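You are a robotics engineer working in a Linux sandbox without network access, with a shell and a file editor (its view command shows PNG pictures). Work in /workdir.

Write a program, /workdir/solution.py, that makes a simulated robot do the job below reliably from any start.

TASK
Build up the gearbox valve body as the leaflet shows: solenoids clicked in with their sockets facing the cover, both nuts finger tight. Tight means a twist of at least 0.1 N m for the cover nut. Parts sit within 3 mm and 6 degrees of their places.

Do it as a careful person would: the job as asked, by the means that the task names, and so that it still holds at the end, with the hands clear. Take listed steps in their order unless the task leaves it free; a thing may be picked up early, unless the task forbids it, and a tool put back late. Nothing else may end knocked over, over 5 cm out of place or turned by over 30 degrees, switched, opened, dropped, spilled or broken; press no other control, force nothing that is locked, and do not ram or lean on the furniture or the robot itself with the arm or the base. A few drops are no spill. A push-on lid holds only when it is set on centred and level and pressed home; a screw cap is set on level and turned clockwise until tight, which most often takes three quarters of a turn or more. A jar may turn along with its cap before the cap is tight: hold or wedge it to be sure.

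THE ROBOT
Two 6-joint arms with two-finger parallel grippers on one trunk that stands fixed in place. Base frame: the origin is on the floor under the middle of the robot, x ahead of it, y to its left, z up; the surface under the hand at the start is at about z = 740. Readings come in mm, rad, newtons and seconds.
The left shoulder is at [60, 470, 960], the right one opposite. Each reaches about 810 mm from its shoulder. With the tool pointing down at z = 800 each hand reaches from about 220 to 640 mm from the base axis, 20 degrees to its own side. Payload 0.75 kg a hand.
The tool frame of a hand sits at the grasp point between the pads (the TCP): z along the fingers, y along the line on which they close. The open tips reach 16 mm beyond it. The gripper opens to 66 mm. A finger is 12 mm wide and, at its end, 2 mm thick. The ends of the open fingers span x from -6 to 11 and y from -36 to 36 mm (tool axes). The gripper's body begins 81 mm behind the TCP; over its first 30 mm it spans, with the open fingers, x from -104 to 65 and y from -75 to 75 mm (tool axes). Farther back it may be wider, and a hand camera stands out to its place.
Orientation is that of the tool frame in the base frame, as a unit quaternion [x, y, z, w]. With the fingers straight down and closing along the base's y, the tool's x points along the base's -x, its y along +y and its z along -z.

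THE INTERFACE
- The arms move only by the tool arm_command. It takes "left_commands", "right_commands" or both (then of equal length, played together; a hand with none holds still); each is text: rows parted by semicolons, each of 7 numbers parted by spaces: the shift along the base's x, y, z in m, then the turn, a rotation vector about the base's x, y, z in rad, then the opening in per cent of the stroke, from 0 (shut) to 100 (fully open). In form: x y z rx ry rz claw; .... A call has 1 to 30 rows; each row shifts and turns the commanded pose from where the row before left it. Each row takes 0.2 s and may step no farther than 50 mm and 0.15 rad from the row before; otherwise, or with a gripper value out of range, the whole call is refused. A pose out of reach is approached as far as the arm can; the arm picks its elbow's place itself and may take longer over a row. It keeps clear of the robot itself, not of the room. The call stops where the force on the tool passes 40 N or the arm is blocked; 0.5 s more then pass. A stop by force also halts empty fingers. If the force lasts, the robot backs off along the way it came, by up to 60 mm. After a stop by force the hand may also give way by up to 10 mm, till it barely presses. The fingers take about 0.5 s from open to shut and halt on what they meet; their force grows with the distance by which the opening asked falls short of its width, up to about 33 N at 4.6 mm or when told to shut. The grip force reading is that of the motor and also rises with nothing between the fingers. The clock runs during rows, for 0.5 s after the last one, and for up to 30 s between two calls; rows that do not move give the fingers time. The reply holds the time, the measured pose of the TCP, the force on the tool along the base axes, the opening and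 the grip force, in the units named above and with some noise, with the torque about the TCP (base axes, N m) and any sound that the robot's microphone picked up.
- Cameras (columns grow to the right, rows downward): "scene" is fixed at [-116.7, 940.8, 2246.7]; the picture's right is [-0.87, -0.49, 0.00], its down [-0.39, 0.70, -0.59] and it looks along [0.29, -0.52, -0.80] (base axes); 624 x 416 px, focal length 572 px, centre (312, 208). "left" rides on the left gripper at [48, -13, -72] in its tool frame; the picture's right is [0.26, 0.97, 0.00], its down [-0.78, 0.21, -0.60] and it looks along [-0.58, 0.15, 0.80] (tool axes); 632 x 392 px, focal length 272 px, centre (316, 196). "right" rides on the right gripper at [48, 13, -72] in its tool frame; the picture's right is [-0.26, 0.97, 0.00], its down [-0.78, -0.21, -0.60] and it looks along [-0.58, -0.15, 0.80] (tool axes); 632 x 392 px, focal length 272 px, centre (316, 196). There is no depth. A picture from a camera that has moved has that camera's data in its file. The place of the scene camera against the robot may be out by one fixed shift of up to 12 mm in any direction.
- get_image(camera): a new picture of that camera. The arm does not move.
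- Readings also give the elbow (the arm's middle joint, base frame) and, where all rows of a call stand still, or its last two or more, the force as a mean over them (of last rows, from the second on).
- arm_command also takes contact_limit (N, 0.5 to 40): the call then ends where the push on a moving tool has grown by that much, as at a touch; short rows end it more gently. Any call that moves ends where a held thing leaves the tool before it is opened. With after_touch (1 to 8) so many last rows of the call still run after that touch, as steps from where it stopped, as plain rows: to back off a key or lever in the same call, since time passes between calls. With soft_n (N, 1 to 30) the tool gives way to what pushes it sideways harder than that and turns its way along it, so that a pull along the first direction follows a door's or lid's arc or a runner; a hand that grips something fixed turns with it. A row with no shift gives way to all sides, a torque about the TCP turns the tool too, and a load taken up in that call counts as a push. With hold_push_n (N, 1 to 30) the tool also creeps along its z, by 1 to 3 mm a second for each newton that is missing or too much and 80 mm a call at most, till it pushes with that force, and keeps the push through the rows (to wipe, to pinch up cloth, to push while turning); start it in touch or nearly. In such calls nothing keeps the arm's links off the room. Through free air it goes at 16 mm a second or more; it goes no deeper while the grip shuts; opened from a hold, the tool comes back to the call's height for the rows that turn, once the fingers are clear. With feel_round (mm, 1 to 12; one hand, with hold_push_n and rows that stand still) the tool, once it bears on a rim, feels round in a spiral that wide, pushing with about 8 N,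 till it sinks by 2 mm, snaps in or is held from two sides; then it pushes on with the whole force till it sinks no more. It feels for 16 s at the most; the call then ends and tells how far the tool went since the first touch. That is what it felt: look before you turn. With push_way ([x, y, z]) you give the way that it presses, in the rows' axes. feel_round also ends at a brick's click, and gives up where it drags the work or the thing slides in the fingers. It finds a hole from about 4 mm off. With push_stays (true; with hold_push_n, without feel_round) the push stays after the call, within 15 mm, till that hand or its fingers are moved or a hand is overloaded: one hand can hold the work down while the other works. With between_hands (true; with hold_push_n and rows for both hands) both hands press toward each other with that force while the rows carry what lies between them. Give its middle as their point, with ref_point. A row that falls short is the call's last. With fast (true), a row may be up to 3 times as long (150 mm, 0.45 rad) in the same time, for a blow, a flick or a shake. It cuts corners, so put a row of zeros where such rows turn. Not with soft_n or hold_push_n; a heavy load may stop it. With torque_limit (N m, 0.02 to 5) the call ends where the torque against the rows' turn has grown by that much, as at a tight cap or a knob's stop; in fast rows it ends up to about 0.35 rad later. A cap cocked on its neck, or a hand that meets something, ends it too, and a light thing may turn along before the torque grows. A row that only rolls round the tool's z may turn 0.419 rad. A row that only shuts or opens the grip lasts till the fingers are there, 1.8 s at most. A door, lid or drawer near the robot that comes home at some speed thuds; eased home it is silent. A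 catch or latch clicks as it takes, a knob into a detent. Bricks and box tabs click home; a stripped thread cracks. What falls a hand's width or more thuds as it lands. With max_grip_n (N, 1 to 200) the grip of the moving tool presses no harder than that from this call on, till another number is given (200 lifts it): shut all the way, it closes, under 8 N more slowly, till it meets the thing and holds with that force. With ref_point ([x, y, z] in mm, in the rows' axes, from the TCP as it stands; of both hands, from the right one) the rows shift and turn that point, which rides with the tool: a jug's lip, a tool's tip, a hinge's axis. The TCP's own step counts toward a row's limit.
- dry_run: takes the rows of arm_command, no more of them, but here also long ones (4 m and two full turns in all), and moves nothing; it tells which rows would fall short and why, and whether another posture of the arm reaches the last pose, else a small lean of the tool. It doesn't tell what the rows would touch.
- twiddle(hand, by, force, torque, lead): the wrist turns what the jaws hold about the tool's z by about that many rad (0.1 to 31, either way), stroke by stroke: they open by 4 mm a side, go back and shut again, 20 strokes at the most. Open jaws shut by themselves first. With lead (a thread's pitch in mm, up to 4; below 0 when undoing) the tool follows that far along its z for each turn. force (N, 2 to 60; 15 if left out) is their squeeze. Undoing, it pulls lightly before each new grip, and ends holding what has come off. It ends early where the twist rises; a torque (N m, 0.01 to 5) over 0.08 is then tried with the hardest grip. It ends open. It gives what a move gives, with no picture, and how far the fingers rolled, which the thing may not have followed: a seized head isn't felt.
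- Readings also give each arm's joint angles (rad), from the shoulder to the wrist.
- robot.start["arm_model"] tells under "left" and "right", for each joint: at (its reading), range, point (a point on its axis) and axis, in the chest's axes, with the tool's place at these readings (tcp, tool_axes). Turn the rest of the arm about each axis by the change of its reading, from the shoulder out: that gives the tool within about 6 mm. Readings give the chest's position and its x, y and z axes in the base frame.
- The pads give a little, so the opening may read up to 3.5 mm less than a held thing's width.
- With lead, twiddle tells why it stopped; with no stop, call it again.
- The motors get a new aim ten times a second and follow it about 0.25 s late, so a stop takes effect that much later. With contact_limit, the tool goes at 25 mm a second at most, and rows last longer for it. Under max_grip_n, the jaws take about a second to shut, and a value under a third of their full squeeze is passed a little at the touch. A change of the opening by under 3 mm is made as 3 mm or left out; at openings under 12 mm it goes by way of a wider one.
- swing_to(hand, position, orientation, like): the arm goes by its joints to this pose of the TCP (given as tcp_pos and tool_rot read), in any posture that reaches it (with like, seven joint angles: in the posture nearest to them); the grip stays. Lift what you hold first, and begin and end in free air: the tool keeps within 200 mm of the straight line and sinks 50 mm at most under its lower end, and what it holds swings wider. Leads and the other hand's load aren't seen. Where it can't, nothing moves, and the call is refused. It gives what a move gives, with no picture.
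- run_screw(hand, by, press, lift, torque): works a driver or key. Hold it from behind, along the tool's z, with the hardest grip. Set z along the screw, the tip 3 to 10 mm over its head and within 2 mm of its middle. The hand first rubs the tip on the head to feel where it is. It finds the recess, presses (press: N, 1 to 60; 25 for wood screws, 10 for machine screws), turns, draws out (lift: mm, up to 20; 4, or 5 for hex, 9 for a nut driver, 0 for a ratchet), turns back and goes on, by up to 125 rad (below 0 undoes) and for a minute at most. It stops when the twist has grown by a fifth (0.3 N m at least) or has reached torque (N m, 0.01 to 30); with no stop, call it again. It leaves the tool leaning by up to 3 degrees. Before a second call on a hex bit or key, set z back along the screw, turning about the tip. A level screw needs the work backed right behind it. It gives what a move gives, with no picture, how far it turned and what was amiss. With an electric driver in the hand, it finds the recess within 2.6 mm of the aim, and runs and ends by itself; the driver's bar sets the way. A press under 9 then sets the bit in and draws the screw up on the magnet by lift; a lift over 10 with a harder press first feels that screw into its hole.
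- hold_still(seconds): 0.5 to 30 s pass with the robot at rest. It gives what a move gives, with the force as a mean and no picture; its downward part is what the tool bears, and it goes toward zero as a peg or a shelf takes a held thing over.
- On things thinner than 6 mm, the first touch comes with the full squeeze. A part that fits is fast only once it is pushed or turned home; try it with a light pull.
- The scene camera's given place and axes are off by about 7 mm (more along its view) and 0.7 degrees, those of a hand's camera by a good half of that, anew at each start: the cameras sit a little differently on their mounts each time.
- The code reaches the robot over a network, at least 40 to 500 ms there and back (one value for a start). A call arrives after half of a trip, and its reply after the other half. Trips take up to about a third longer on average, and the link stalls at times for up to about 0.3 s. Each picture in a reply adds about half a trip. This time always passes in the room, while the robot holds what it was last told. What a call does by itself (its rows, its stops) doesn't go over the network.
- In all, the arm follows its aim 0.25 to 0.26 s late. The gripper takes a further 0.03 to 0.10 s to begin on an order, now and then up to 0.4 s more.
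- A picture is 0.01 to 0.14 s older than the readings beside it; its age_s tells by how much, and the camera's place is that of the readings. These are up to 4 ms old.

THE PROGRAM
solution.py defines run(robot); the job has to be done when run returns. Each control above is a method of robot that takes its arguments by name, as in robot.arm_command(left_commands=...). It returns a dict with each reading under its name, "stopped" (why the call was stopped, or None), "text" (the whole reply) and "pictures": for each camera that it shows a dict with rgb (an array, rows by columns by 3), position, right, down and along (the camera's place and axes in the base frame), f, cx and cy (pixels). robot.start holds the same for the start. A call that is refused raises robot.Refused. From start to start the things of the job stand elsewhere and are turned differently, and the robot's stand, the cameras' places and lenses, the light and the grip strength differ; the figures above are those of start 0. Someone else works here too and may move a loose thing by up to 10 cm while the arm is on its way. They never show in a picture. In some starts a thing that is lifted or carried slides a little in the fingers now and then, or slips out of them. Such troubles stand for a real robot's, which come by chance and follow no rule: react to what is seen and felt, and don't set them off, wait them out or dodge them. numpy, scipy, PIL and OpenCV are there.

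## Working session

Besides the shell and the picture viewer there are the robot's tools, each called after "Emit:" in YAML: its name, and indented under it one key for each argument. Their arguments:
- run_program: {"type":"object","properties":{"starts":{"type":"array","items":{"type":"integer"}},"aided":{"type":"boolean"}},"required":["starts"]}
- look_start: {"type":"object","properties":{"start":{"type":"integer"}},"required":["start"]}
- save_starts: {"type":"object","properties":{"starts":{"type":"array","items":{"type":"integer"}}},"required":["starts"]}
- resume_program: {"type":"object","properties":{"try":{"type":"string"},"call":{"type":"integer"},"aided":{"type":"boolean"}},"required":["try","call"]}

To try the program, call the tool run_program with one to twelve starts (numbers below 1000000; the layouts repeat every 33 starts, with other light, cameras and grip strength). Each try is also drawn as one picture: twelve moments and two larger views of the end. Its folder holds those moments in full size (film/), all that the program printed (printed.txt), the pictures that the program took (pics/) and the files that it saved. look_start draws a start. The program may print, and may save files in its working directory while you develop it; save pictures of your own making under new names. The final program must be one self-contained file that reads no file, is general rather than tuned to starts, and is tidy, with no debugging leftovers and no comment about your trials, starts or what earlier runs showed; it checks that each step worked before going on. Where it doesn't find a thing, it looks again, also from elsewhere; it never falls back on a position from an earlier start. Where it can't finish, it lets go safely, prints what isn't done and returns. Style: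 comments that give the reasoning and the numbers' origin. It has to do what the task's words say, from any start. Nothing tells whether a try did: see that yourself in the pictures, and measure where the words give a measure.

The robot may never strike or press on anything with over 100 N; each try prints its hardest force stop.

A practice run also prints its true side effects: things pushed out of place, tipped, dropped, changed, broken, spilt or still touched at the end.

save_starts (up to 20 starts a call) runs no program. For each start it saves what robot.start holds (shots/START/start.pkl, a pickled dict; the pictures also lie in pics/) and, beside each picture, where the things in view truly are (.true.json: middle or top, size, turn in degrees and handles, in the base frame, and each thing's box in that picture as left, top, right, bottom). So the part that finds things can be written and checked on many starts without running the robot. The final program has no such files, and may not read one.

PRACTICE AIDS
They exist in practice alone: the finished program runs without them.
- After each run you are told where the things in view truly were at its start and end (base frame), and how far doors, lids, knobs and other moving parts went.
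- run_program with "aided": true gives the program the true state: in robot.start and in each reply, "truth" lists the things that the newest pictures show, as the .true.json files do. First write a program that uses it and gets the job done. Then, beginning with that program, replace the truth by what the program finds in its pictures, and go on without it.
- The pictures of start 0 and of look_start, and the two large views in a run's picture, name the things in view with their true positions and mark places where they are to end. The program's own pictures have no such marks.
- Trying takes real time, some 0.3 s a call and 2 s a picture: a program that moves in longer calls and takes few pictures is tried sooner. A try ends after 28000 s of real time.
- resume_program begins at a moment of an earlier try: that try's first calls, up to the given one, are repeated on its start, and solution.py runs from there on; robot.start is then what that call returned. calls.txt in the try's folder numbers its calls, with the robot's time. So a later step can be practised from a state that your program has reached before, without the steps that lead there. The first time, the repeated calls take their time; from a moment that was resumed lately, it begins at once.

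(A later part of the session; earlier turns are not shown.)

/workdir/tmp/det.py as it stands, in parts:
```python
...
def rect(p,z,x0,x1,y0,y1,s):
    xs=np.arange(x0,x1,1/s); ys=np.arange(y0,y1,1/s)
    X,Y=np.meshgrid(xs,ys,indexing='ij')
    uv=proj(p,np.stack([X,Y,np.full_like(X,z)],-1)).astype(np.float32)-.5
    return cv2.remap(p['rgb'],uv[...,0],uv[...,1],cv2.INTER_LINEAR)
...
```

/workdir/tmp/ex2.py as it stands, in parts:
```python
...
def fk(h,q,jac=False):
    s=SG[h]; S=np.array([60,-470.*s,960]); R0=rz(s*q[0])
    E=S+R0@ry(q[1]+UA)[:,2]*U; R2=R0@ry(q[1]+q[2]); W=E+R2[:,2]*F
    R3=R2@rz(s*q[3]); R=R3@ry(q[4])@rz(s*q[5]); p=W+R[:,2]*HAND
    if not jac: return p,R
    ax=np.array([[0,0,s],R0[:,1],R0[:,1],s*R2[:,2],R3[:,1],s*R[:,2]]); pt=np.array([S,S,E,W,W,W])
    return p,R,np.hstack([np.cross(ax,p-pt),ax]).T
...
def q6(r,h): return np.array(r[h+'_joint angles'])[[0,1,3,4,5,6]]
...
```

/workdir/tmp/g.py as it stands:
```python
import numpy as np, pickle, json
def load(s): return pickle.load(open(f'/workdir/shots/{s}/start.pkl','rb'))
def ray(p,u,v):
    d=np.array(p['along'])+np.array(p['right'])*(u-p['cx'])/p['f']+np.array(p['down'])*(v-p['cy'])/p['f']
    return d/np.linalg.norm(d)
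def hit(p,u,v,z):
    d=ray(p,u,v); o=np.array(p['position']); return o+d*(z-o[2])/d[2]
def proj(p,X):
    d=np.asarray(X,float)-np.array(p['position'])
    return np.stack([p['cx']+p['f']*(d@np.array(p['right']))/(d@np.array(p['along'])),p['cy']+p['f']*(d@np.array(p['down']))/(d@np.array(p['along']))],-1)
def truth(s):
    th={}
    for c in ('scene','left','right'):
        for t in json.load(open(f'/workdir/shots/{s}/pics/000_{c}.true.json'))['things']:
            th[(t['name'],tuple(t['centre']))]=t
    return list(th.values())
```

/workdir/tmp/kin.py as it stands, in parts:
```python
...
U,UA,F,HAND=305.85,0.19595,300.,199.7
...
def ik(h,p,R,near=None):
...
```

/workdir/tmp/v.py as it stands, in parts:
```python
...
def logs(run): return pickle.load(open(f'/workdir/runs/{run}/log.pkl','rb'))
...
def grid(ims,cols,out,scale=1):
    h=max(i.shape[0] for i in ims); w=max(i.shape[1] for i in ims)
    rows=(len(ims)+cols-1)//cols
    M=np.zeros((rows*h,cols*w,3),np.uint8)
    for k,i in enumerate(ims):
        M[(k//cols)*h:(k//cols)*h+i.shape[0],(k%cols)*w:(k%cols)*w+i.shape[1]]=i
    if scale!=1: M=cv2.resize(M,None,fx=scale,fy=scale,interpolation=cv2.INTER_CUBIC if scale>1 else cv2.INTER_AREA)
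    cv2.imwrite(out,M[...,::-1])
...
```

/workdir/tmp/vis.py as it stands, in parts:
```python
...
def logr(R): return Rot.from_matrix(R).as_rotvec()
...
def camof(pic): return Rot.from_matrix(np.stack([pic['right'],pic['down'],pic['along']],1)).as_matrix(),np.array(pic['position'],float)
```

View /workdir/tmp/a.png

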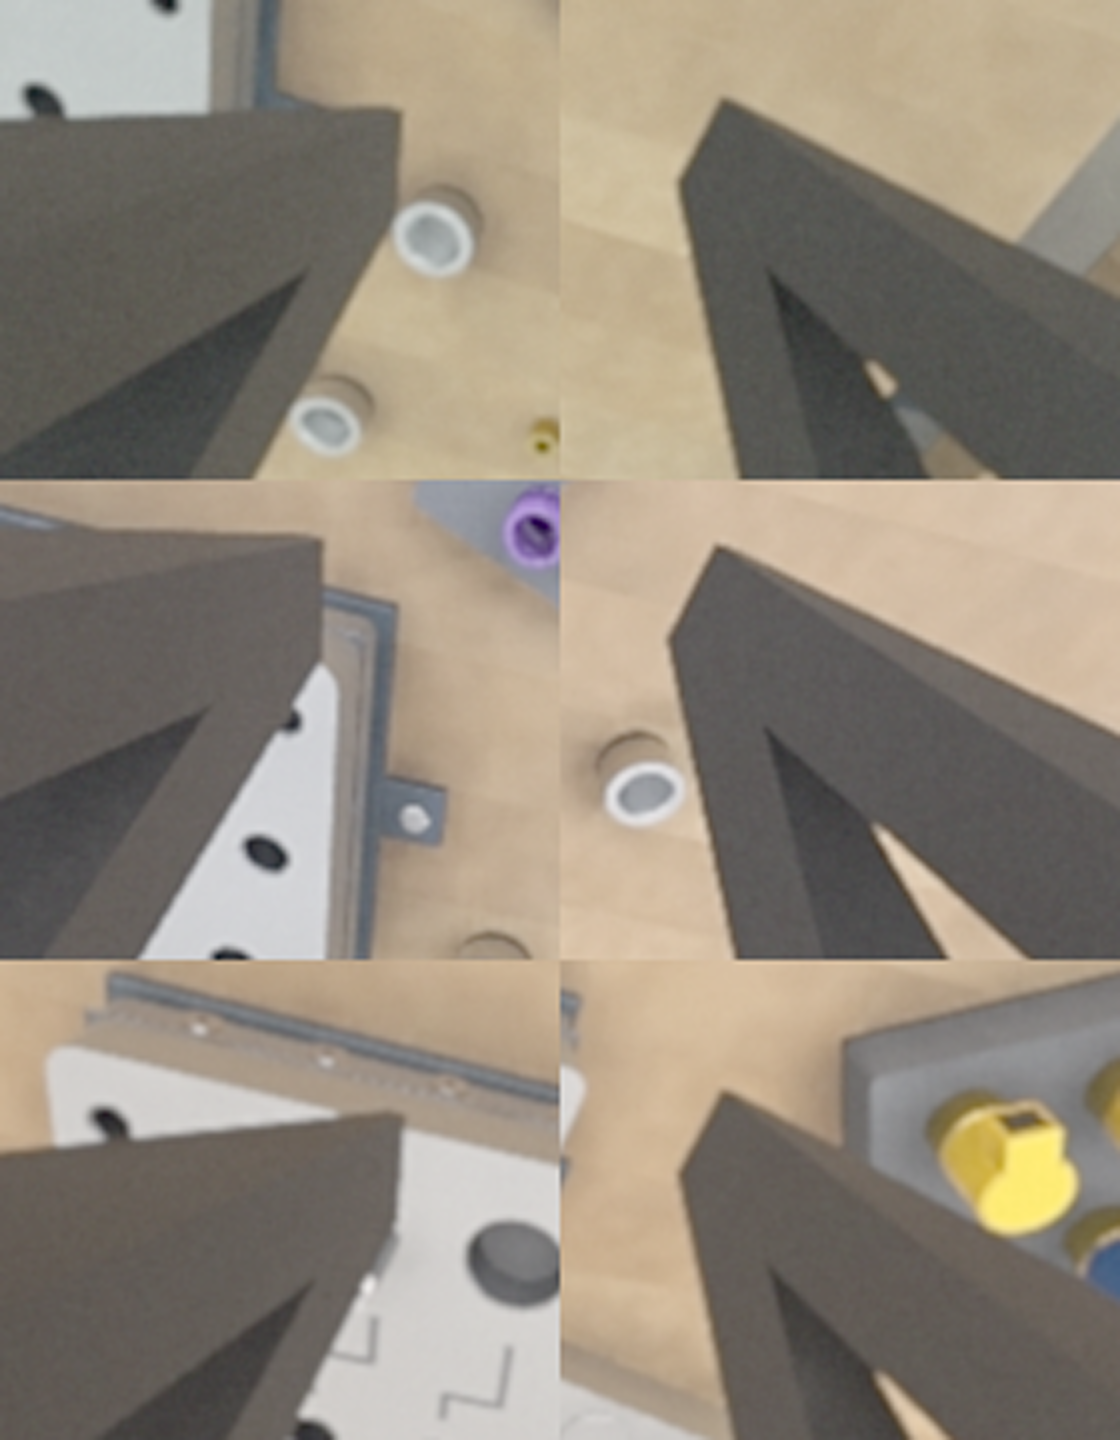

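```bash
cd /workdir/tmp; cat > an13.py <<'EOF'
from vis import *; from v import *
np.set_printoptions(suppress=True,linewidth=200,precision=2)
for run in ('007_start0','007_start7','007_start14','007_start18','008_start0','008_start7'):
  for h in ('left','right'):
    o=[]
    for e in logs(run):
        if e[0]==h:
            p=e[2]['pictures'][h]; d=e[3]; R,c=camof(p); Rt=Rot.from_quat(d[h+'_tool_rot']).as_matrix(); o.append(np.r_[Rt.T@(c-d[h+'_tcp_pos']),logr(Rt.T@R)*1e3,p['f']])
    print(run,h,len(o),np.median(o,0),np.std(o,0))
EOF
python3 an13.py; python3 -c "
from g import *
print([[load(s)['pictures'][h]['f'] for h in ('left','right','scene')] for s in (0,1,2,3,34,35,66,67)])"
```

```text
007_start0 left 24 [  49.26  -13.94  -71.93 -543.64 -418.49 1264.52  271.8 ] [0.15 0.13 0.13 0.86 0.9  0.63 0.  ]
007_start0 right 22 [  48.87   13.11  -71.98 -448.39 -582.85 1759.5   271.8 ] [0.17 0.16 0.15 1.21 0.95 0.72 0.  ]
007_start7 left 24 [  49.38  -13.84  -71.97 -544.49 -418.23 1264.07  271.8 ] [0.14 0.14 0.18 1.   1.12 0.79 0.  ]
007_start7 right 22 [  49.38   13.26  -72.78 -449.47 -582.4  1758.62  271.8 ] [0.17 0.14 0.15 1.04 0.92 0.59 0.  ]
007_start14 left 24 [  49.3   -13.93  -72.03 -543.99 -418.89 1265.4   271.8 ] [0.13 0.15 0.2  0.85 0.75 0.64 0.  ]
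007_start14 right 22 [  49.48   13.24  -72.8  -448.06 -582.84 1759.98  271.8 ] [0.13 0.15 0.22 1.07 0.77 0.76 0.  ]
007_start18 left 24 [  49.27  -13.8   -71.97 -543.51 -419.35 1265.07  271.8 ] [0.15 0.16 0.19 0.97 1.1  1.03 0.  ]
007_start18 right 22 [  49.37   13.28  -72.71 -447.69 -582.47 1760.56  271.8 ] [0.15 0.16 0.15 1.14 1.16 0.72 0.  ]
008_start0 left 5 [  49.36  -13.9   -71.78 -543.14 -418.72 1265.25  271.8 ] [0.02 0.06 0.04 0.59 0.48 0.55 0.  ]
008_start0 right 5 [  48.6    12.99  -72.39 -448.85 -580.98 1760.34  271.8 ] [0.03 0.06 0.2  0.09 0.05 0.02 0.  ]
008_start7 left 5 [  49.26  -13.85  -71.99 -544.36 -418.49 1263.64  271.8 ] [0.05 0.05 0.15 0.93 0.89 1.04 0.  ]
008_start7 right 5 [  49.6    13.27  -72.59 -449.57 -583.33 1758.24  271.8 ] [0.09 0.12 0.16 1.17 0.74 0.6  0.  ]
[[271.8, 271.8, 571.5], [271.8, 271.8, 571.5], [271.8, 271.8, 433.0], [271.8, 271.8, 465.1], [271.8, 271.8, 571.5], [271.8, 271.8, 417.0], [271.8, 271.8, 571.5], [271.8, 271.8, 571.5]]
```

```bash
cd /workdir/tmp; cat > an14.py <<'EOF'
from g import *
for s in range(33):
    T=truth(s); o=f'{s:2d} '
    for t in T:
        x,y,_=t['centre']
        if 'accumulator cover' in t['name']:
            a=np.radians(t['yaw']); u=np.array([np.cos(a),np.sin(a)]); d=np.array([x-60,y-470])
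            o+=f"cover {x:.0f},{y:.0f},{t['yaw']:.0f} perp {abs(u[0]*d[1]-u[1]*d[0]):.0f} along {u@d:.0f} |"
    for t in T:
        x,y,_=t['centre']
        if 'piston' in t['name'] or 'nut' in t['name']: o+=f" {t['name'].split()[-1][0]}({x:.0f},{y:.0f})={np.hypot(x-60,y+470):.0f}"
    for t in T:
        if 'leaf' in t['name'] or 'body' in t['name']: o+=f" {t['name']} {t['centre']} {t['yaw']}"
    print(o)
EOF
python3 an14.py; python3 -c "
from g import *; from det import rect; from v import grid
ims=[rect(load(s)['pictures']['scene'],740,150,950,-560,660,.5)[::-1,::-1] for s in (0,7,12,19,20,23)]
grid(ims,2,'a.png')"
```

```text
 0 cover 609,335,-104 perp 565 along -2 | p(607,-87)=668 p(589,-137)=625 p(580,-229)=573
 1 cover 636,365,-77 perp 538 along 232 | p(514,-132)=566 p(620,-99)=672 p(571,-254)=555
 2 cover 696,295,-101 perp 658 along 50 | p(496,-208)=509 p(539,-104)=603 p(581,-313)=544
 3 cover 617,391,-97 perp 562 along 11 | p(646,-98)=694 p(556,-108)=614 p(501,-317)=467
 4 cover 647,368,-69 perp 511 along 306 | p(568,-94)=632 p(511,-208)=522 p(634,-309)=596
 5 cover 582,398,-87 perp 518 along 99 | p(518,-137)=566 p(571,-236)=562 p(641,-291)=608
 6 cover 548,426,-100 perp 488 along -41 | p(560,-111)=616 p(634,-118)=673 p(523,-323)=486
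 7 cover 669,131,-80 perp 541 along 440 | p(514,-257)=501 p(572,-229)=566 p(701,-271)=671
 8 cover 657,326,-98 perp 611 along 60 | p(567,-92)=632 p(576,-226)=571 p(537,-159)=569 n(504,-233)=503
 9 cover 643,373,-119 perp 557 along -198 | p(609,-117)=653 p(585,-234)=576 p(573,-329)=532
10 cover 593,395,-122 perp 492 along -219 | p(558,-140)=597 p(615,-86)=675 p(676,-293)=641
11 cover 701,269,-93 perp 651 along 167 | p(579,-110)=632 p(558,-179)=577 p(579,-241)=567
12 cover 673,136,-89 perp 607 along 345 | p(653,-161)=669 p(558,-269)=537 p(653,-398)=597
13 cover 677,269,-68 perp 497 along 417 | p(565,-151)=597 p(694,-146)=712 p(610,-314)=572
14 cover 597,334,-84 perp 520 along 191 | p(572,-104)=629 p(564,-202)=571 p(615,-299)=581
15 cover 676,371,-103 perp 622 along -42 | p(481,-129)=542 p(514,-260)=500 p(639,-302)=603
16 cover 633,260,-97 perp 594 along 139 | p(528,-164)=559 p(473,-254)=466 p(553,-233)=547
17 cover 593,325,-113 perp 547 along -75 | p(458,-164)=502 p(582,-219)=579 p(524,-279)=502
18 cover 527,346,-79 perp 435 along 211 | p(488,-132)=545 p(481,-250)=475 p(461,-311)=431
19 cover 613,314,-57 perp 379 along 432 | p(602,-217)=598 p(586,-296)=554 p(562,-371)=512
20 cover 639,278,-128 perp 574 along -205 | p(580,-220)=577 p(554,-294)=524 p(569,-358)=521
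21 cover 614,324,-76 perp 502 along 276 | p(628,-88)=685 p(578,-232)=570 p(560,-309)=525
22 cover 579,412,-56 perp 398 along 338 | p(607,-102)=659 p(502,-136)=554 p(581,-302)=547
23 cover 619,236,-98 perp 586 along 154 | p(486,-244)=482 p(690,-263)=663 p(554,-312)=519
24 cover 654,389,-60 perp 474 along 367 | p(578,-151)=608 p(480,-178)=512 p(621,-289)=589
25 cover 559,389,-111 perp 495 along -103 | p(593,-140)=627 p(692,-167)=701 p(663,-300)=627
26 cover 622,276,-67 perp 442 along 398 | p(513,-131)=566 p(627,-110)=672 p(504,-202)=519
27 cover 654,295,-68 perp 485 along 385 | p(626,-183)=635 p(525,-287)=500 p(588,-360)=539
28 cover 614,332,-90 perp 554 along 138 | p(566,-142)=603 p(560,-198)=569 p(545,-311)=510
29 cover 651,269,-62 perp 427 along 455 | p(632,-87)=688 p(559,-195)=570 p(590,-253)=573
30 cover 689,200,-97 perp 657 along 191 | p(685,-179)=689 p(504,-368)=456 p(578,-419)=521
31 cover 694,347,-85 perp 621 along 178 | p(548,-168)=574 p(653,-99)=699 p(566,-304)=533
32 cover 663,368,-90 perp 603 along 102 | p(644,-100)=691 p(565,-129)=609 p(529,-212)=535
```

View /workdir/tmp/a.png

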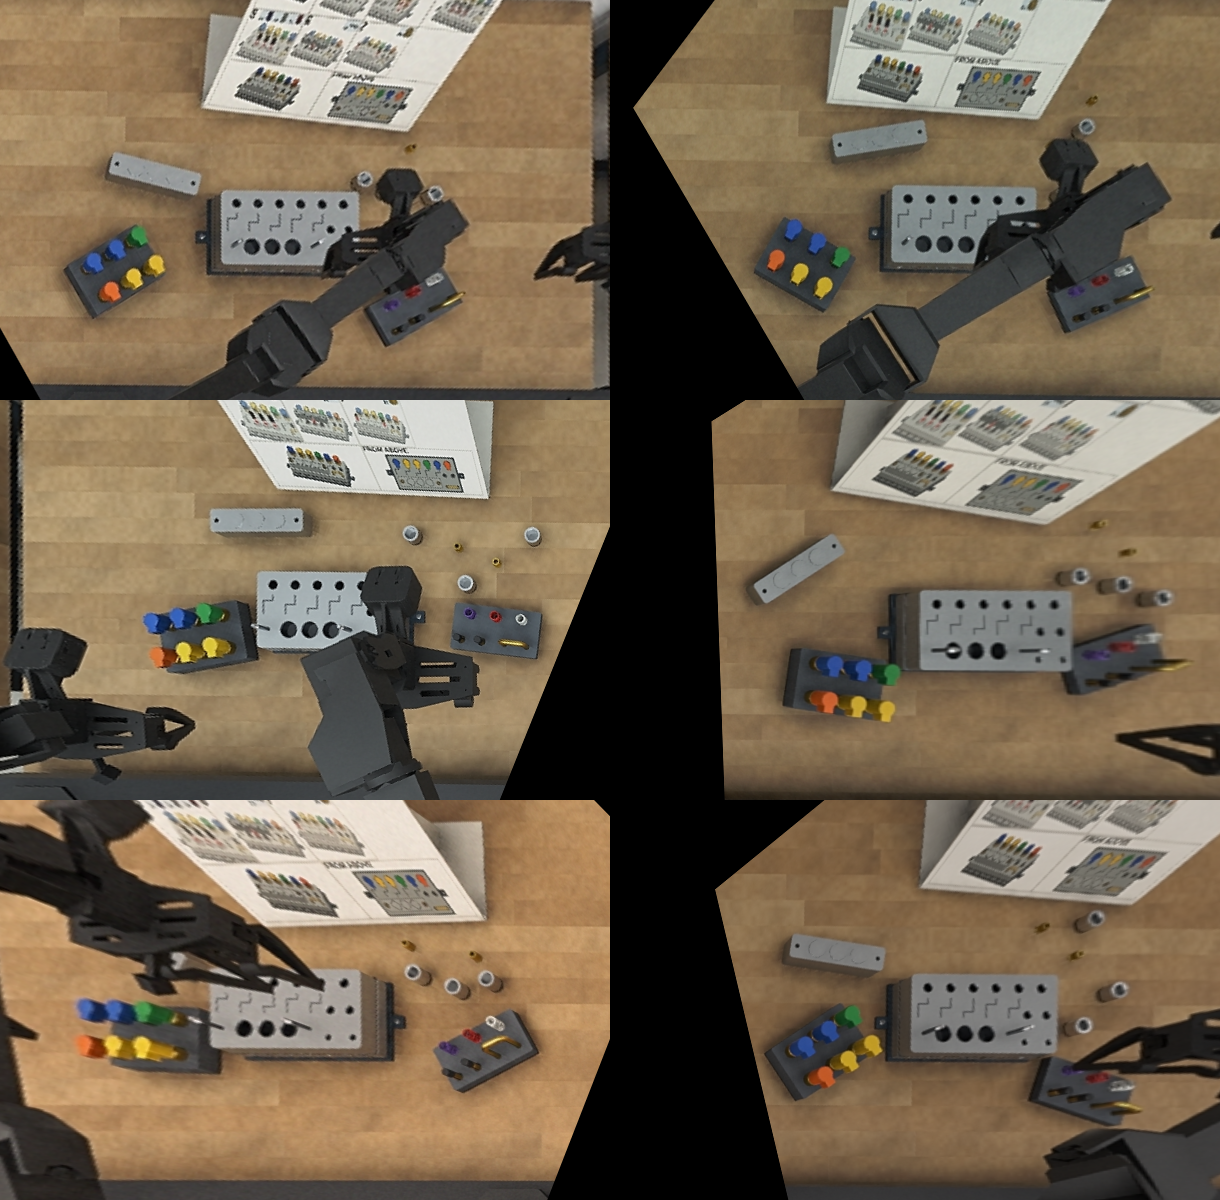

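```bash
cd /workdir/tmp; cat > an15.py <<'EOF'
from kin import *; from v import *
np.set_printoptions(suppress=True,linewidth=200,precision=2)
A=[];U_=[];D_=[]
for run in ('008_start0','008_start7','008_start14'):
  for h in ('left','right'):
    L=[e for e in logs(run) if e[0]=='move' and e[1]==h][6:6+96]
    Q=np.array([ik(h,np.array(e[2][h+'_tcp_pos']),Rot.from_quat(e[2][h+'_tool_rot']).as_matrix(),e[3]) for e in L]); C=np.array([e[3] for e in L])
    D=(C-Q).reshape(6,16,6)*1e3; q=Q.reshape(6,16,6)[:,0]
    up=D[:,[1,15]].mean(1); dn=D[:,[6,7,8,9]].mean(1); up[:,2],dn[:,2]=dn[:,2].copy(),up[:,2].copy()
    A.append(np.c_[np.sin(q[:,1]+UA),np.sin(q[:,1]+q[:,2]),np.sin(q[:,1]+q[:,2]+q[:,4])]);U_.append(up);D_.append(dn)
print(np.mean(U_,0)); print(np.mean(D_,0)); print(np.mean(A,0))
A=np.vstack(A);U_=np.vstack(U_);D_=np.vstack(D_)
for j,c in ((1,[0,1,2]),(2,[1,2]),(4,[2])):
    for Y in (U_,D_):
        x=np.linalg.lstsq(A[:,c],Y[:,j],rcond=None)[0]; M=np.c_[A[:,c],np.ones(len(A))]; x2=np.linalg.lstsq(M,Y[:,j],rcond=None)[0]
        print(j,x,(A[:,c]@x-Y[:,j]).std(),x2,(M@x2-Y[:,j]).std())
EOF
python3 an15.py
```

```text
[[ 1.64 -3.59  1.28  3.88  4.6   2.54]
 [ 0.52 -2.33  0.99  4.93  4.22 -0.32]
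 [ 2.59 -8.35  2.84  2.82  1.98  3.14]
 [ 1.69 -6.44  1.79  3.86  2.48 -0.05]
 [ 1.97 -7.35 -2.53  3.59  2.82 -0.28]
 [ 2.98 -6.06  1.11  3.    4.3   2.4 ]]
[[ -2.4  -27.78 -15.48  -2.33  -4.54  -3.55]
 [ -2.59 -16.89 -13.74  -1.48  -2.46  -1.05]
 [ -2.04 -41.18 -12.16  -2.11  -4.61  -2.47]
 [ -1.9  -36.8  -14.73  -2.67  -5.11  -1.73]
 [ -1.65 -39.7  -16.88  -2.77  -2.88  -1.5 ]
 [ -2.68 -32.07 -12.84  -2.42  -1.49  -3.94]]
[[ 0.41  0.88 -0.01]
 [ 0.07  0.77 -0.02]
 [ 0.85  0.99 -0.02]
 [ 0.7   0.94  0.13]
 [ 0.81  0.97  0.48]
 [ 0.57  0.99 -0.36]]
1 [-7.35 -1.66  0.6 ] 1.2560791935390125 [-9.99  7.2   1.57 -6.74] 1.2489140761508588
1 [-24.89 -19.65  -2.54] 1.4179048085369284 [-35.48  15.85   1.34 -27.01] 1.312212435880508
2 [ 1.14 -4.4 ] 1.9788920562945727 [-0.22 -4.41  1.26] 1.9761081841555044
2 [-15.14  -5.06] 2.7555561313775856 [  2.75  -5.01 -16.69] 2.382627045282443
4 [-0.14] 2.171807321533158 [-1.96  3.46] 2.1241529251073126
4 [-3.54] 2.0541036549671268 [-1.72 -3.46] 2.003793335715471
```

```bash
cd /workdir/tmp; python3 -c "
from g import *; from kin import *
d=load(0); print(d['arm_model']['left'])
for s in list(range(36))+[66,67]:
    d=load(s); e=[]
    for h in ('left','right'):
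        p,R=fk(h,q6(d,h)); e+=[np.linalg.norm(p-d[h+'_tcp_pos']).round(1),np.round(d[h+'_tcp_pos']).tolist()]
    print(s,d['chest position'],d['chest axes'][0],e,{t['foot_top_z'][0] for t in truth(s) if 'piston' in t['name']})
" | cut -c1-900 | awk 'NR<=8 || NR>33'
```

```text
{'at': [0.91211, 0.31416, 0.0, 1.31476, 0.00052, 1.52804, 0.9074], 'range': [[-3.05433, 3.05433], [-1.81514, 1.22173], [0.0, 0.0], [0.03491, 3.10669], [-3.05433, 3.05433], [-1.8326, 2.19911], [-3.05433, 3.05433]], 'point': [[60.0, 470.0, -48.0], [60.0, 470.0, 0.0], [60.0, 470.0, 0.0], [151.4, 351.9, 266.9], [273.6, 194.0, 255.3], [334.7, 115.1, 249.5], [333.7, 116.3, 144.7]], 'axis': [[0.0, 0.0, -1.0], [0.7908, 0.6121, 0.0], [0.0, 0.0, 0.0], [0.7908, 0.6121, 0.0], [-0.6111, 0.7894, 0.0581], [0.7908, 0.6121, -0.0005], [0.0099, -0.0119, 0.9999]], 'slides': [False, False, False, False, False, False, False], 'tcp': [332.8, 117.4, 49.8], 'tool_axes': [[-1.0, 0.0037, 0.0091], [0.0038, 0.9999, 0.0118], [-0.0091, 0.0119, -0.9999]]}
0 [0.0, -0.0, 960.0] [1.0, 0.0004, 0.0] [np.float64(0.6), [333.0, 118.0, 1010.0], np.float64(0.7), [308.0, -173.0, 1094.0]] {740.0}
1 [-0.0, -0.1, 960.0] [1.0, 0.0, 0.0] [np.float64(0.7), [342.0, 85.0, 987.0], np.float64(0.3), [350.0, -228.0, 1085.0]] {740.0}
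2 [-0.1, -0.1, 960.0] [1.0, 0.0, 0.0] [np.float64(0.5), [339.0, 96.0, 988.0], np.float64(0.4), [302.0, -184.0, 1106.0]] {740.0}
3 [0.1, -0.1, 960.0] [1.0, 0.0, 0.0] [np.float64(0.9), [346.0, 68.0, 1036.0], np.float64(0.3), [320.0, -148.0, 1024.0]] {740.0}
4 [0.1, 0.0, 959.8] [1.0, 0.0, 0.0] [np.float64(0.3), [282.0, 62.0, 1047.0], np.float64(0.5), [347.0, -232.0, 1065.0]] {740.0}
5 [0.2, 0.1, 960.0] [1.0, 0.0, 0.0] [np.float64(0.5), [344.0, 74.0, 987.0], np.float64(0.3), [389.0, -212.0, 1013.0]] {740.0}
6 [-0.1, -0.0, 959.8] [1.0, 0.0, 0.0] [np.float64(0.8), [285.0, 45.0, 1038.0], np.float64(0.7), [312.0, -166.0, 1047.0]] {740.0}
32 [-0.1, -0.1, 960.0] [1.0, 0.0, 0.0] [np.float64(0.3), [333.0, 118.0, 1050.0], np.float64(0.4), [300.0, -187.0, 1080.0]] {740.0}
33 [-0.2, -0.0, 960.0] [1.0, 0.0, 0.0] [np.float64(0.4), [326.0, 135.0, 1034.0], np.float64(0.7), [366.0, -201.0, 1046.0]] {740.0}
34 [0.2, -0.0, 960.0] [1.0, 0.0, 0.0] [np.float64(0.6), [345.0, 72.0, 987.0], np.float64(0.4), [344.0, -236.0, 1056.0]] {740.0}
35 [0.1, 0.2, 959.9] [1.0, 0.0, 0.0] [np.float64(0.4), [346.0, 68.0, 1034.0], np.float64(0.5), [357.0, -217.0, 1060.0]] {740.0}
66 [-0.1, -0.1, 959.9] [1.0, 0.0, 0.0] [np.float64(0.6), [326.0, 137.0, 988.0], np.float64(0.3), [378.0, -175.0, 988.0]] {740.0}
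67 [-0.1, -0.1, 959.8] [1.0, 0.0, 0.0] [np.float64(0.4), [331.0, 124.0, 1030.0], np.float64(0.8), [317.0, -156.0, 1056.0]] {740.0}
```

```bash
mkdir -p /workdir/src; cd /workdir/src; cat > a_geom.py <<'EOF'
import itertools

import cv2
import numpy as np
from scipy.optimize import least_squares
from scipy.spatial.transform import Rotation

DEG = np.pi / 180
TABLE = -50.0  # the body's top lies 50 mm over the bench


class Trouble(Exception):
    """A step could not be done."""


# ---------------------------------------------------------------- poses (4 x 4 matrices)

def at(x=0.0, y=0.0, z=0.0):
    return np.array([[1, 0, 0, x], [0, 1, 0, y], [0, 0, 1, z], [0, 0, 0, 1.0]])


def rx(a):
    c, s = np.cos(a), np.sin(a)
    return np.array([[1, 0, 0, 0], [0, c, -s, 0], [0, s, c, 0], [0, 0, 0, 1.0]])


def ry(a):
    c, s = np.cos(a), np.sin(a)
    return np.array([[c, 0, s, 0], [0, 1, 0, 0], [-s, 0, c, 0], [0, 0, 0, 1.0]])


def rz(a):
    c, s = np.cos(a), np.sin(a)
    return np.array([[c, -s, 0, 0], [s, c, 0, 0], [0, 0, 1, 0], [0, 0, 0, 1.0]])


def pose(R, p):
    T = np.eye(4)
    T[:3, :3], T[:3, 3] = R, p
    return T


def inv(T):
    return pose(T[:3, :3].T, -T[:3, :3].T @ T[:3, 3])


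def apply(T, points):
    return np.asarray(points, float) @ T[:3, :3].T + T[:3, 3]


def nudge(T, d):
    """T shifted by d[:3] and turned about its own origin by the rotation vector d[3:]."""
    return pose(cv2.Rodrigues(np.array(d[3:], float))[0] @ T[:3, :3], T[:3, 3] + d[:3])


def gap(A, B):
    """The d for which nudge(A, d) is B."""
    return np.r_[B[:3, 3] - A[:3, 3], Rotation.from_matrix(B[:3, :3] @ A[:3, :3].T).as_rotvec()]


def heading(T):
    return np.arctan2(T[1, 0], T[0, 0])


def unit(v):
    return v / (np.linalg.norm(v, axis=-1, keepdims=True) + 1e-12)


def pointing(azimuth, tilt=0.0, lean=0.0):
    """Fingers down, tipped by tilt towards the azimuth (about the closing line), then by lean to its left."""
    return rz(azimuth) @ ry(np.pi - tilt) @ rx(-lean)


# ---------------------------------------------------------------- the valve body
# Measured by bundle adjustment on hand camera pictures. Rows are x, y; the radii are those of the chamfers' rims.

SOLENOID_HOLES = [(49.9, 105.0 - 42 * i) for i in range(6)]
BORES = [(-34.2, 75.1 - 40 * i) for i in range(3)]
SCREEN_HOLES = [(0.8, -80.0), (0.8, -115.0)]
PIPE_HOLES = [(-49.2, -76.0), (-49.2, -120.0)]
HOLES = np.array([(*c, r) for cs, r in ((SOLENOID_HOLES, 8.95), (BORES, 16.05), (SCREEN_HOLES, 8.05), (PIPE_HOLES, 6.12))
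                  for c in cs])
BODY_X, BODY_Y = (-69.3, 74.8), 135.15
EOF
cat > b_vision.py <<'EOF'


# ---------------------------------------------------------------- fitting outlines to pictures

class View:
    """A picture together with the pose of its camera (x right, y down, z along)."""

    def __init__(self, picture, T):
        self.rgb, self.T, self.f = picture["rgb"].astype(np.float32), T, picture["f"]
        self.centre = np.array([picture["cx"], picture["cy"]]) - 0.5

    def project(self, points):
        d = (points - self.T[:3, 3]) @ self.T[:3, :3]
        return self.centre + self.f * d[..., :2] / np.maximum(d[..., 2:], 1.0)

    def plan(self, image, z, corner, size, step):
        """The image as seen from above, taken to lie at height z; rows run along x and columns along y."""
        x, y = np.meshgrid(*(c + np.arange(0, s, step) for c, s in zip(corner, size)), indexing="ij")
        return sample(image, self.project(np.stack([x, y, np.full_like(x, z)], -1)))


def sample(image, uv):
    uv = uv.astype(np.float32)
    return cv2.remap(image, uv[..., 0], uv[..., 1], cv2.INTER_LINEAR, borderValue=(np.nan,) * 4)


def circle(x, y, z, radius, count):
    """Edge points as rows of place and direction. Outlines run anticlockwise, seen from above, round the darker side."""
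    a = np.arange(count) * 2 * np.pi / count
    c, s, o = np.cos(a), np.sin(a), np.zeros(count)
    return np.stack([x + radius * c, y + radius * s, z + o, -s, c, o], 1)


def line(a, b, count):
    a, b = np.array(a, float), np.array(b, float)
    return np.c_[a + np.outer((np.arange(count) + 0.5) / count, b - a), np.tile(unit(b - a), (count, 1))]


def backwards(edges):
    return edges * [1, 1, 1, -1, -1, -1]


def edge_normals(view, T, edges):
    """Places of the edge points, their pixels, and the picture's normals towards the brighter side."""
    places = apply(T, edges[:, :3])
    uv = view.project(places)
    along = unit(view.project(places + 0.1 * edges[:, 3:] @ T[:3, :3].T) - uv)
    return places, uv, along[:, ::-1] * [-1, 1]


def find_edges(image, uv, normal, reach):
    """The offset of the best rising edge along each normal, to a fraction of a pixel; its slope; the level behind it."""
    s = np.arange(-reach - 3, reach + 3.01, 0.5)
    rays = uv[:, None] + normal[:, None] * s[:, None]
    profile = sum(sample(image, rays + k * (normal[:, ::-1] * [1, -1])[:, None]) for k in (-1, 0, 1)) / 3
    slope, peaks = np.zeros_like(profile), np.zeros_like(profile)
    slope[:, 2:-2] = np.nan_to_num(profile[:, 4:] - profile[:, :-4] + profile[:, 3:-1] - profile[:, 1:-3]) / 3
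    peaks[:, 1:-1] = slope[:, 1:-1] * (slope[:, 1:-1] >= np.maximum(slope[:, 2:], slope[:, :-2]))
    peaks[:, abs(s) > reach] = 0
    i, j = np.arange(len(uv)), np.clip((peaks * np.exp(-0.5 * (s / reach) ** 2)).argmax(1), 1, len(s) - 2)
    a, b, c = slope[i, j - 1], peaks[i, j], slope[i, j + 1]
    offset = s[j] + 0.25 * np.clip((a - c) / (a - 2 * b + c - 1e-9), -1, 1)
    return offset, b, np.nan_to_num(profile[i, np.minimum(j + 6, len(s) - 1)])


class Fit:
    """The pose T of a thing, from moving its outline onto the edges in a picture.

    outline(eye) gives the edge points that show from that place in the thing's frame, good(slope, level) tells
    which measured edges count, and sigma how far the pose may be off the guess (shifts and turns, as for nudge).
    hits is the number of points that end within a pixel of an edge, share their part of those in the picture.
    """

    def __init__(self, view, image, outline, good, guess, sigma, reaches):
        prior = np.diag(1 / np.array(sigma, float) ** 2)
        self.T, self.cov, self.hits, self.share = guess, np.linalg.inv(prior), 0, 0.0
        for reach in reaches:
            edges = outline(apply(inv(self.T), view.T[:3, 3]))
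            _, uv, normal = edge_normals(view, self.T, edges)
            offset, slope, level = find_edges(image, uv, normal, reach)
            shown = np.isfinite(sample(image, uv[None])[0])
            ok = good(slope, level) & shown
            if ok.sum() < 6:
                self.hits, self.share = 0, 0.0
                return
            target, normal = (uv + normal * offset[:, None])[ok], normal[ok]
            for _ in range(4):
                places = apply(self.T, edges[ok, :3])
                d = apply(inv(view.T), places)
                miss = ((target - view.project(places)) * normal).sum(1)
                g = (np.c_[normal, -(normal * d[:, :2]).sum(1) / d[:, 2]] * view.f / d[:, 2:]) @ view.T[:3, :3].T
                J = np.c_[g, np.cross(places - self.T[:3, 3], g)]
                # Neighbouring points share their errors, so each counts as if it were good to one pixel only.
                weighted = J / (1 + (miss * 4 / reach) ** 2)[:, None]
                self.cov = np.linalg.inv(weighted.T @ J + prior)
                self.T = nudge(self.T, self.cov @ (weighted.T @ miss - prior @ gap(guess, self.T)))
            self.hits = int((abs(miss) < 1).sum())
            self.share = self.hits / shown.sum()


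def body_lines():
    """The body's outline and its five printed Z-shaped channels, each 2.8 mm wide."""
    (x0, x1), y = BODY_X, BODY_Y
    edges = [line((x1, y - 12, 0), (x1, 12 - y, 0), 40), line((x0, 12 - y, 0), (x0, y - 12, 0), 40),
             line((x0 + 12, y, 0), (x1 - 12, y, 0), 24), line((x1 - 12, -y, 0), (x0 + 12, -y, 0), 24)]
    for (_, y), bend in zip(SOLENOID_HOLES, (20, 13, 6, 20, 13)):
        for a, b in (((29, y), (bend + 3, y)), ((bend, y + 3), (bend, y + 15)), ((bend - 3, y + 18), (-2, y + 18))):
            middle = line((*a, 0), (*b, 0), int(np.hypot(*np.subtract(a, b)) / 3))
            side = np.c_[1.39 * np.cross(middle[:, 3:], [0, 0, 1]), np.zeros((len(middle), 3))]
            edges += [middle + side, backwards(middle - side)]
    return np.vstack(edges)


BODY_LINES = body_lines()
BODY_RIMS = np.vstack([circle(x, y, 0, r, int(8 + 1.5 * r)) for x, y, r in HOLES])


def body_outline(eye):
    """Only the near half of a hole's rim is sharp: the far half runs into the lit chamfer."""
    near = (unit(eye - BODY_RIMS[:, :3]) * np.cross(BODY_RIMS[:, 3:], [0, 0, 1])).sum(1) > -0.1
    return np.vstack([BODY_LINES, BODY_RIMS[near]])


def bright_edge(slope, level):
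    ok = slope > 0.04 * level + 2
    return ok & (level > 0.7 * np.percentile(level[ok], 70)) if ok.any() else ok


def fit_body(view, guess, sigma, reaches):
    """In the blue channel the grey top is much brighter than the wood, the holes and the fingers."""
    return Fit(view, np.ascontiguousarray(view.rgb[..., 2]), body_outline, bright_edge, guess, sigma, reaches)


def search_body(view):
    """Finds the body anywhere within 350 mm of the frame's origin by its pattern of dark holes."""
    step, corner = 2.0, np.array([-350.0, -350.0])
    top = np.nan_to_num(np.log(view.plan(np.ascontiguousarray(view.rgb[..., 2]), 0, corner, (700, 700), step) + 25), nan=4.0)
    grid = np.stack(np.meshgrid(np.arange(-100, 101, step), np.arange(-160, 161, step), indexing="ij"), -1)
    guesses = []
    for yaw in np.arange(-21, 22, 3) * DEG:
        d = np.linalg.norm((grid @ rz(yaw)[:2, :2])[:, :, None] - HOLES[:, :2], axis=3) - HOLES[:, 2]
        round_it, inside = (d > 1) & (d < 7), d < -1
        score = cv2.filter2D(top, -1, (round_it / round_it.sum((0, 1)) - inside / inside.sum((0, 1))).sum(2))
        best = np.unravel_index(score.argmax(), score.shape)
        guesses.append((score[best], at(*(corner + step * np.array(best))) @ rz(yaw)))
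    guesses.sort(key=lambda g: -g[0])
    fits = [fit_body(view, T, [40] * 3 + [0.15] * 3, (12, 8, 6, 4, 3, 2)) for _, T in guesses[:4]]
    return max(fits, key=lambda fit: fit.hits)


def finger_edges(tip=(-1.3, 9.6), end=16.3, thick=1.5, flare=(0.20, 0.24), outer=0.3):
    """The outline of the open fingers' last 25 mm, as the left camera sees it: inner edge, tip and outer edge."""
    edges = []
    for side in (-1, 1):
        a, b = np.array([tip[0], 33 * side, end]), np.array([tip[1], 33 * side, end])
        c = b + [0, thick * side, 0]
        finger = np.vstack([line(a + 25 * np.array([-flare[0], 0, -1]), a + 2 * np.array([-flare[0], 0, -1]), 14),
                            line(a + [1, 0, 0], b - [1, 0, 0], 10),
                            line(c + 2 * np.array([flare[1], outer * side, -1]), c + 25 * np.array([flare[1], outer * side, -1]), 14)])
        edges.append(finger if side < 0 else backwards(finger))
    return np.vstack(edges)


def fit_fingers(view, image):
    """The tool's pose in a view whose camera stands at its nominal place in the tool frame."""
    edges = finger_edges()
    image = np.log(image + 15)

    def contrast(T):
        _, uv, normal = edge_normals(view, T, edges)
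        return np.nansum(np.minimum(sample(image, (uv + 3 * normal)[None]) - sample(image, (uv - 3 * normal)[None]), 0.4))

    guess = max((at(*d) for d in itertools.product(range(-10, 11, 2), range(-10, 11, 2), range(-12, 13, 4))), key=contrast)
    # The cameras' mounts are off by some millimetres but by less than half a degree.
    return Fit(view, image, lambda eye: edges, lambda slope, level: slope > 0.04, guess, [8] * 3 + [0.006] * 3, (8, 5, 3, 2))
EOF
cat > /workdir/tmp/t1.py <<'EOF'
import sys,pickle,time; exec(open('/workdir/src/a_geom.py').read()+open('/workdir/src/b_vision.py').read())
from g import load
np.set_printoptions(suppress=True,linewidth=200,precision=2)
MOUNT=pose(Rotation.from_rotvec([-.5437,-.4186,1.2646]).as_matrix(),[49.3,-13.9,-72.0])
for s in range(33):
    d=load(s); p=d['pictures']['left']; T=at(-490,-30,-790)@pose(np.stack([p['right'],p['down'],p['along']],1),p['position']); T[:3,:3]=Rotation.from_matrix(T[:3,:3]).as_matrix()
    t=time.time(); f=search_body(View(p,T)); t=time.time()-t
    o=[]
    for h in ('left','right'):
        p=d['pictures'][h]; im=p['rgb'].max(2).astype(np.float32); im=im if h=='left' else np.ascontiguousarray(im[:,::-1])
        g=fit_fingers(View(p,MOUNT),im); o+=[g.hits,gap(np.eye(4),g.T)*[1,1,1,57,57,57]]
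    print(s,f.hits,round(f.share,2),gap(np.eye(4),f.T)*[1,1,1,57,57,57],round(t,2),*o)
EOF
cd ../tmp; OMP_NUM_THREADS=1 python3 t1.py
```

```text
0 316 0.77 [-4.41 54.36 -2.02  0.34  1.36 -0.67] 0.21 47 [ 0.02  0.23  0.07  0.13 -0.09 -0.05] 57 [-4.33  0.04  8.71 -0.02 -0.09  0.16]
1 320 0.79 [-11.59  49.1   -0.93  -1.59   1.73   0.4 ] 0.2 47 [ 2.98  3.42 -2.73 -0.09  0.02  0.33] 45 [ 3.01 -1.33  0.66 -0.19  0.03  0.34]
2 329 0.81 [ 5.3  47.68 -0.72  0.52 -0.69  0.3 ] 0.2 47 [-1.84 -4.87  3.14 -0.15 -0.07  0.38] 52 [ 1.31 -1.32  4.13  0.08  0.01 -0.01]
3 326 0.8 [-17.66   2.9    1.39  -6.38   2.5   -4.93] 0.2 49 [-1.12  0.48 -1.56 -0.08 -0.06  0.19] 47 [ 7.47 -5.41 -3.58 -0.02  0.09  0.23]
4 389 0.96 [ 8.29 81.44  9.9   3.36 -0.94  0.91] 0.2 54 [ 2.76  5.59 -4.61 -0.29 -0.09  0.61] 57 [-2.14  0.71  0.63 -0.09 -0.05  0.21]
5 345 0.85 [ 9.96 57.35  5.68  1.61 -2.4   1.2 ] 0.21 43 [ 0.75 -1.65 -0.15 -0.26  0.04  0.35] 54 [ 1.08 -0.21 -3.9   0.12 -0.07 -0.09]
6 385 0.96 [-4.17 47.13  3.42 -1.54 -1.08  2.02] 0.21 50 [ 5.5   1.29  0.92 -0.03  0.03  0.36] 53 [ 4.26 -1.2  -4.12 -0.    0.07  0.32]
7 280 0.69 [  5.7  -64.94  13.7   -2.43  -2.88   1.79] 0.21 48 [ 1.55 -0.11 -1.69 -0.11 -0.02  0.3 ] 47 [ 3.1  -0.5  -6.73 -0.12 -0.06  0.31]
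8 299 0.74 [-1.62 36.62 -2.6  -1.39  0.45 -1.87] 0.21 55 [-1.6  -2.24  4.85  0.08 -0.07  0.01] 47 [ 2.82 -1.14 -0.24 -0.13  0.02  0.29]
9 321 0.79 [ 2.3  73.34  3.84  2.96  0.39  2.55] 0.2 59 [ 2.47 -0.05 -5.99 -0.04  0.02  0.29] 43 [-0.8   1.72  1.45 -0.24 -0.    0.45]
10 347 0.86 [-12.36  37.02  -8.44  -3.31   2.67  -0.49] 0.21 49 [-1.96  3.11  3.89 -0.24 -0.05  0.43] 46 [ 1.76 -2.32 -3.77  0.06 -0.15 -0.02]
11 330 0.82 [11.34 45.26  8.1   0.6  -1.72 -0.94] 0.2 48 [-3.09 -4.06 -2.39 -0.08 -0.13  0.2 ] 53 [ 2.06  2.27  1.3  -0.09  0.09  0.37]
12 282 0.7 [-22.75 -54.59  -9.55  -2.49   5.27   0.27] 0.2 48 [-2.35  0.07 -1.9  -0.   -0.07  0.11] 48 [-3.16 -4.69 -2.05 -0.07 -0.09  0.14]
13 397 0.98 [ 3.65 49.85  4.43 -0.19 -0.79  1.57] 0.2 58 [-1.17 -1.76 -0.21 -0.18 -0.1   0.39] 47 [ 1.67 -6.73  0.64 -0.2  -0.02  0.39]
14 404 1.0 [20.74 65.37  8.42  5.78 -1.75 -4.33] 0.21 49 [ 3.28 -4.33  0.64  0.01  0.1   0.07] 47 [ 5.36 -2.36 -5.51 -0.05  0.1   0.12]
15 331 0.82 [-0.22 41.23 13.09 -2.85 -1.13  4.26] 0.21 46 [ 3.01 -4.09 -5.98  0.25  0.07 -0.26] 49 [-6.22  4.34  5.8  -0.1  -0.17  0.15]
16 336 0.83 [ 5.33 52.67 -8.23  0.91  0.14 -2.02] 0.2 48 [-3.82  1.69  8.02  0.02  0.    0.01] 53 [ 0.06  2.17  0.07 -0.07 -0.03  0.25]
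17 365 0.9 [ 4.05 56.94  8.05  1.3  -1.47  2.03] 0.21 48 [ 4.18 -2.09 -1.87 -0.04  0.04  0.36] 50 [-2.86 -3.41  6.51 -0.17 -0.06  0.33]
18 377 0.93 [-30.37  98.48 -10.74   1.3    5.18   9.27] 0.21 48 [ 3.41 -4.41 -4.1   0.02  0.    0.08] 53 [ 0.89 -1.57 -4.24  0.03 -0.02  0.07]
19 284 0.7 [ -3.17 -59.97   3.68  -0.18  -0.08  -2.45] 0.21 52 [ 3.58 -3.88 -3.01 -0.02  0.14  0.18] 49 [-4.52 -5.32 -1.19 -0.14 -0.12  0.22]
20 299 0.73 [ 12.22 -43.47  -2.07   0.96  -1.89   1.71] 0.21 63 [-2.85  2.89  5.68 -0.21 -0.06  0.44] 46 [-1.5  -2.77 -1.13 -0.1  -0.11  0.19]
21 322 0.79 [-2.39 54.04 -4.28  0.44  0.64  1.6 ] 0.2 51 [ 2.45 -2.82  3.32 -0.14  0.04  0.31] 46 [ 1.15  1.16  8.15 -0.04 -0.04  0.27]
22 336 0.83 [ 7.04 52.93 -2.41 -0.96 -0.52  2.55] 0.21 47 [-5.43  0.58  4.02 -0.2  -0.1   0.31] 50 [-2.18 -2.21 -0.28 -0.24 -0.09  0.39]
23 314 0.78 [ -4.96 -61.3   -0.91  -1.95   1.06   1.64] 0.21 43 [ 1.89 -7.36  3.59  0.03  0.15  0.14] 49 [ 4.42 -2.99 -8.71 -0.13  0.01  0.4 ]
24 337 0.83 [11.27 51.1   4.08 -0.07 -1.35 -0.58] 0.2 42 [-7.45  4.35  1.16 -0.22 -0.11  0.33] 47 [-1.   -1.44 -2.6  -0.03 -0.14  0.07]
25 323 0.79 [ 3.26 47.44  4.49  2.46 -0.85 -5.32] 0.21 51 [ 0.8  -1.59 -4.18 -0.16 -0.11  0.43] 49 [-3.91 -2.34  1.37 -0.31 -0.13  0.51]
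26 330 0.81 [ 3.76 67.86  1.51  3.05 -0.46 -0.36] 0.2 53 [ 3.94  0.83 -2.41 -0.08  0.08  0.37] 47 [-3.66  2.17  8.08 -0.22 -0.04  0.37]
27 304 0.75 [-11.02 -48.13   2.97  -1.41   3.1    3.34] 0.21 44 [ 2.72 -3.1  -6.31 -0.07 -0.01  0.12] 49 [-4.72  0.58  6.75 -0.04 -0.16  0.08]
28 353 0.87 [11.86 62.47  7.94 -0.34 -1.18  5.17] 0.21 55 [-6.66 -1.11 -1.59 -0.31 -0.07  0.41] 47 [ 1.44 -3.35 -5.17 -0.15 -0.15  0.21]
29 365 0.9 [-28.38  44.53 -16.42  -1.74   5.19  -0.45] 0.2 54 [ 3.49 -2.56  1.75 -0.04  0.08  0.32] 47 [-6.52  3.85  6.14 -0.13 -0.09  0.26]
30 331 0.82 [ 12.96 -54.86  10.77   1.36  -3.27  -2.6 ] 0.21 51 [-0.19  1.7  -1.22  0.02 -0.08  0.04] 56 [ 1.06 -1.2   1.64  0.17  0.01 -0.13]
31 383 0.95 [-26.99  25.44  -2.54  -5.04   2.14   1.83] 0.21 50 [ 7.1  -2.43 -3.29  0.08  0.15  0.07] 45 [ 1.16 -5.85 -2.4  -0.29 -0.04  0.42]
32 326 0.8 [-11.81  54.06  -0.9    0.46   2.61  -1.86] 0.21 49 [ 0.29  2.48 -5.19 -0.08 -0.08  0.23] 50 [-4.77 -0.32  0.55 -0.2  -0.13  0.3 ]
```

```bash
cd /workdir/tmp; cat > t2.py <<'EOF'
import sys,pickle,time; exec(open('/workdir/src/a_geom.py').read()+open('/workdir/src/b_vision.py').read())
from g import load
np.set_printoptions(suppress=True,linewidth=200,precision=2)
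MOUNT=pose(Rotation.from_rotvec([-.5437,-.4186,1.2646]).as_matrix(),[49.3,-13.9,-72.0])
D=[]
for s in range(33):
    d=load(s)
    for h in ('left','right'):
        p=d['pictures'][h]; im=p['rgb'].max(2).astype(np.float32); im=im if h=='left' else np.ascontiguousarray(im[:,::-1])
        v=View(p,MOUNT); g=fit_fingers(v,im); D.append([v,im,g.T])
def E(x):
    x0,x1,end,thick,f0,f1,outer,inner,sl=x; edges=[]
    for side in (-1,1):
        a,b=np.array([x0,33*side,end+sl]),np.array([x1,33*side,end-sl]); c=b+[0,thick*side,0]
        u=np.array([-f0,inner*side,-1]); w=np.array([f1,outer*side,-1])
        f=np.vstack([line(a+25*u,a+3*u,14),line(a+[1.5,0,0],b-[1.5,0,0],10),line(c+4*w,c+25*w,14)])
        edges.append(f if side<0 else backwards(f))
    return np.vstack(edges)
x=np.array([-1.3,9.6,16.3,1.5,.2,.24,.3,0,0])
for reach in (8,5,3):
    M=[]
    for v,im,T in D:
        _,uv,n=edge_normals(v,T,E(x)); o,sl,lv=find_edges(im,uv,n,reach); M.append((uv+n*o[:,None],n,(sl>6)))
    def r(y):
        e=E(y[:9]); o=[]
        for (v,im,T),(t,n,ok),d in zip(D,M,y[9:].reshape(-1,6)):
            o.append(np.r_[((t-v.project(apply(nudge(np.eye(4),d*[1,1,1,.01,.01,.01]),e[:,:3])))*n).sum(1)*ok,d[:3]/4*.5,d[3:]/.4*.5])
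        return np.ravel(o)
    import scipy.sparse as sp
    S=sp.hstack([np.ones((82*66,9)),sp.kron(sp.eye(66),np.ones((82,6)))])
    y=least_squares(r,np.r_[x,np.ravel([gap(np.eye(4),d[2])*[1,1,1,100,100,100] for d in D])],loss='soft_l1',f_scale=.3,jac_sparsity=S,x_scale='jac',max_nfev=40).x
    x=y[:9]
    for d,e in zip(D,y[9:].reshape(-1,6)): d[2]=nudge(np.eye(4),e*[1,1,1,.01,.01,.01])
    o=r(y).reshape(66,-1); print(x.round(3),y[9:].reshape(-1,6).mean(0),y[9:].reshape(-1,6).std(0),np.median(abs(o[:,:76])))
print(np.median(o,0))
EOF
OMP_NUM_THREADS=1 python3 t2.py
```

```text
[-0.4   9.36 16.49  2.19  0.34  0.21  0.4   0.09 -0.  ] [-0.05 -0.91  0.12 -0.04  0.03  0.26] [3.52 2.81 4.08 0.27 0.3  0.39] 0.0821672668616856
[-0.37  9.32 16.39  2.52  0.36  0.21  0.42  0.1   0.  ] [-0.11 -0.91  0.23 -0.03  0.01  0.21] [3.52 2.81 4.09 0.29 0.31 0.38] 0.07513349736583444
[-0.34  9.36 16.3   2.47  0.36  0.21  0.42  0.1   0.01] [-0.13 -0.91  0.32 -0.03  0.01  0.21] [3.52 2.81 4.09 0.28 0.28 0.38] 0.07102775787895452
[ 0.    0.02  0.02  0.    0.    0.    0.    0.   -0.01 -0.01 -0.01 -0.01 -0.01  0.    0.03  0.04  0.05  0.02 -0.03 -0.01 -0.02 -0.03 -0.05 -0.07  0.02  0.03  0.04  0.    0.    0.   -0.01 -0.04  0.02
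 -0.02 -0.01  0.   -0.    0.   -0.   -0.02 -0.01 -0.02 -0.02 -0.01 -0.    0.02 -0.01  0.    0.01 -0.03  0.01  0.02 -0.03 -0.03 -0.02 -0.02 -0.   -0.    0.02  0.03  0.02  0.01 -0.04 -0.06 -0.03 -0.01
 -0.03 -0.02 -0.   -0.04 -0.01 -0.03  0.    0.01  0.01  0.02  0.07 -0.15  0.01 -0.09  0.01  0.26]
```

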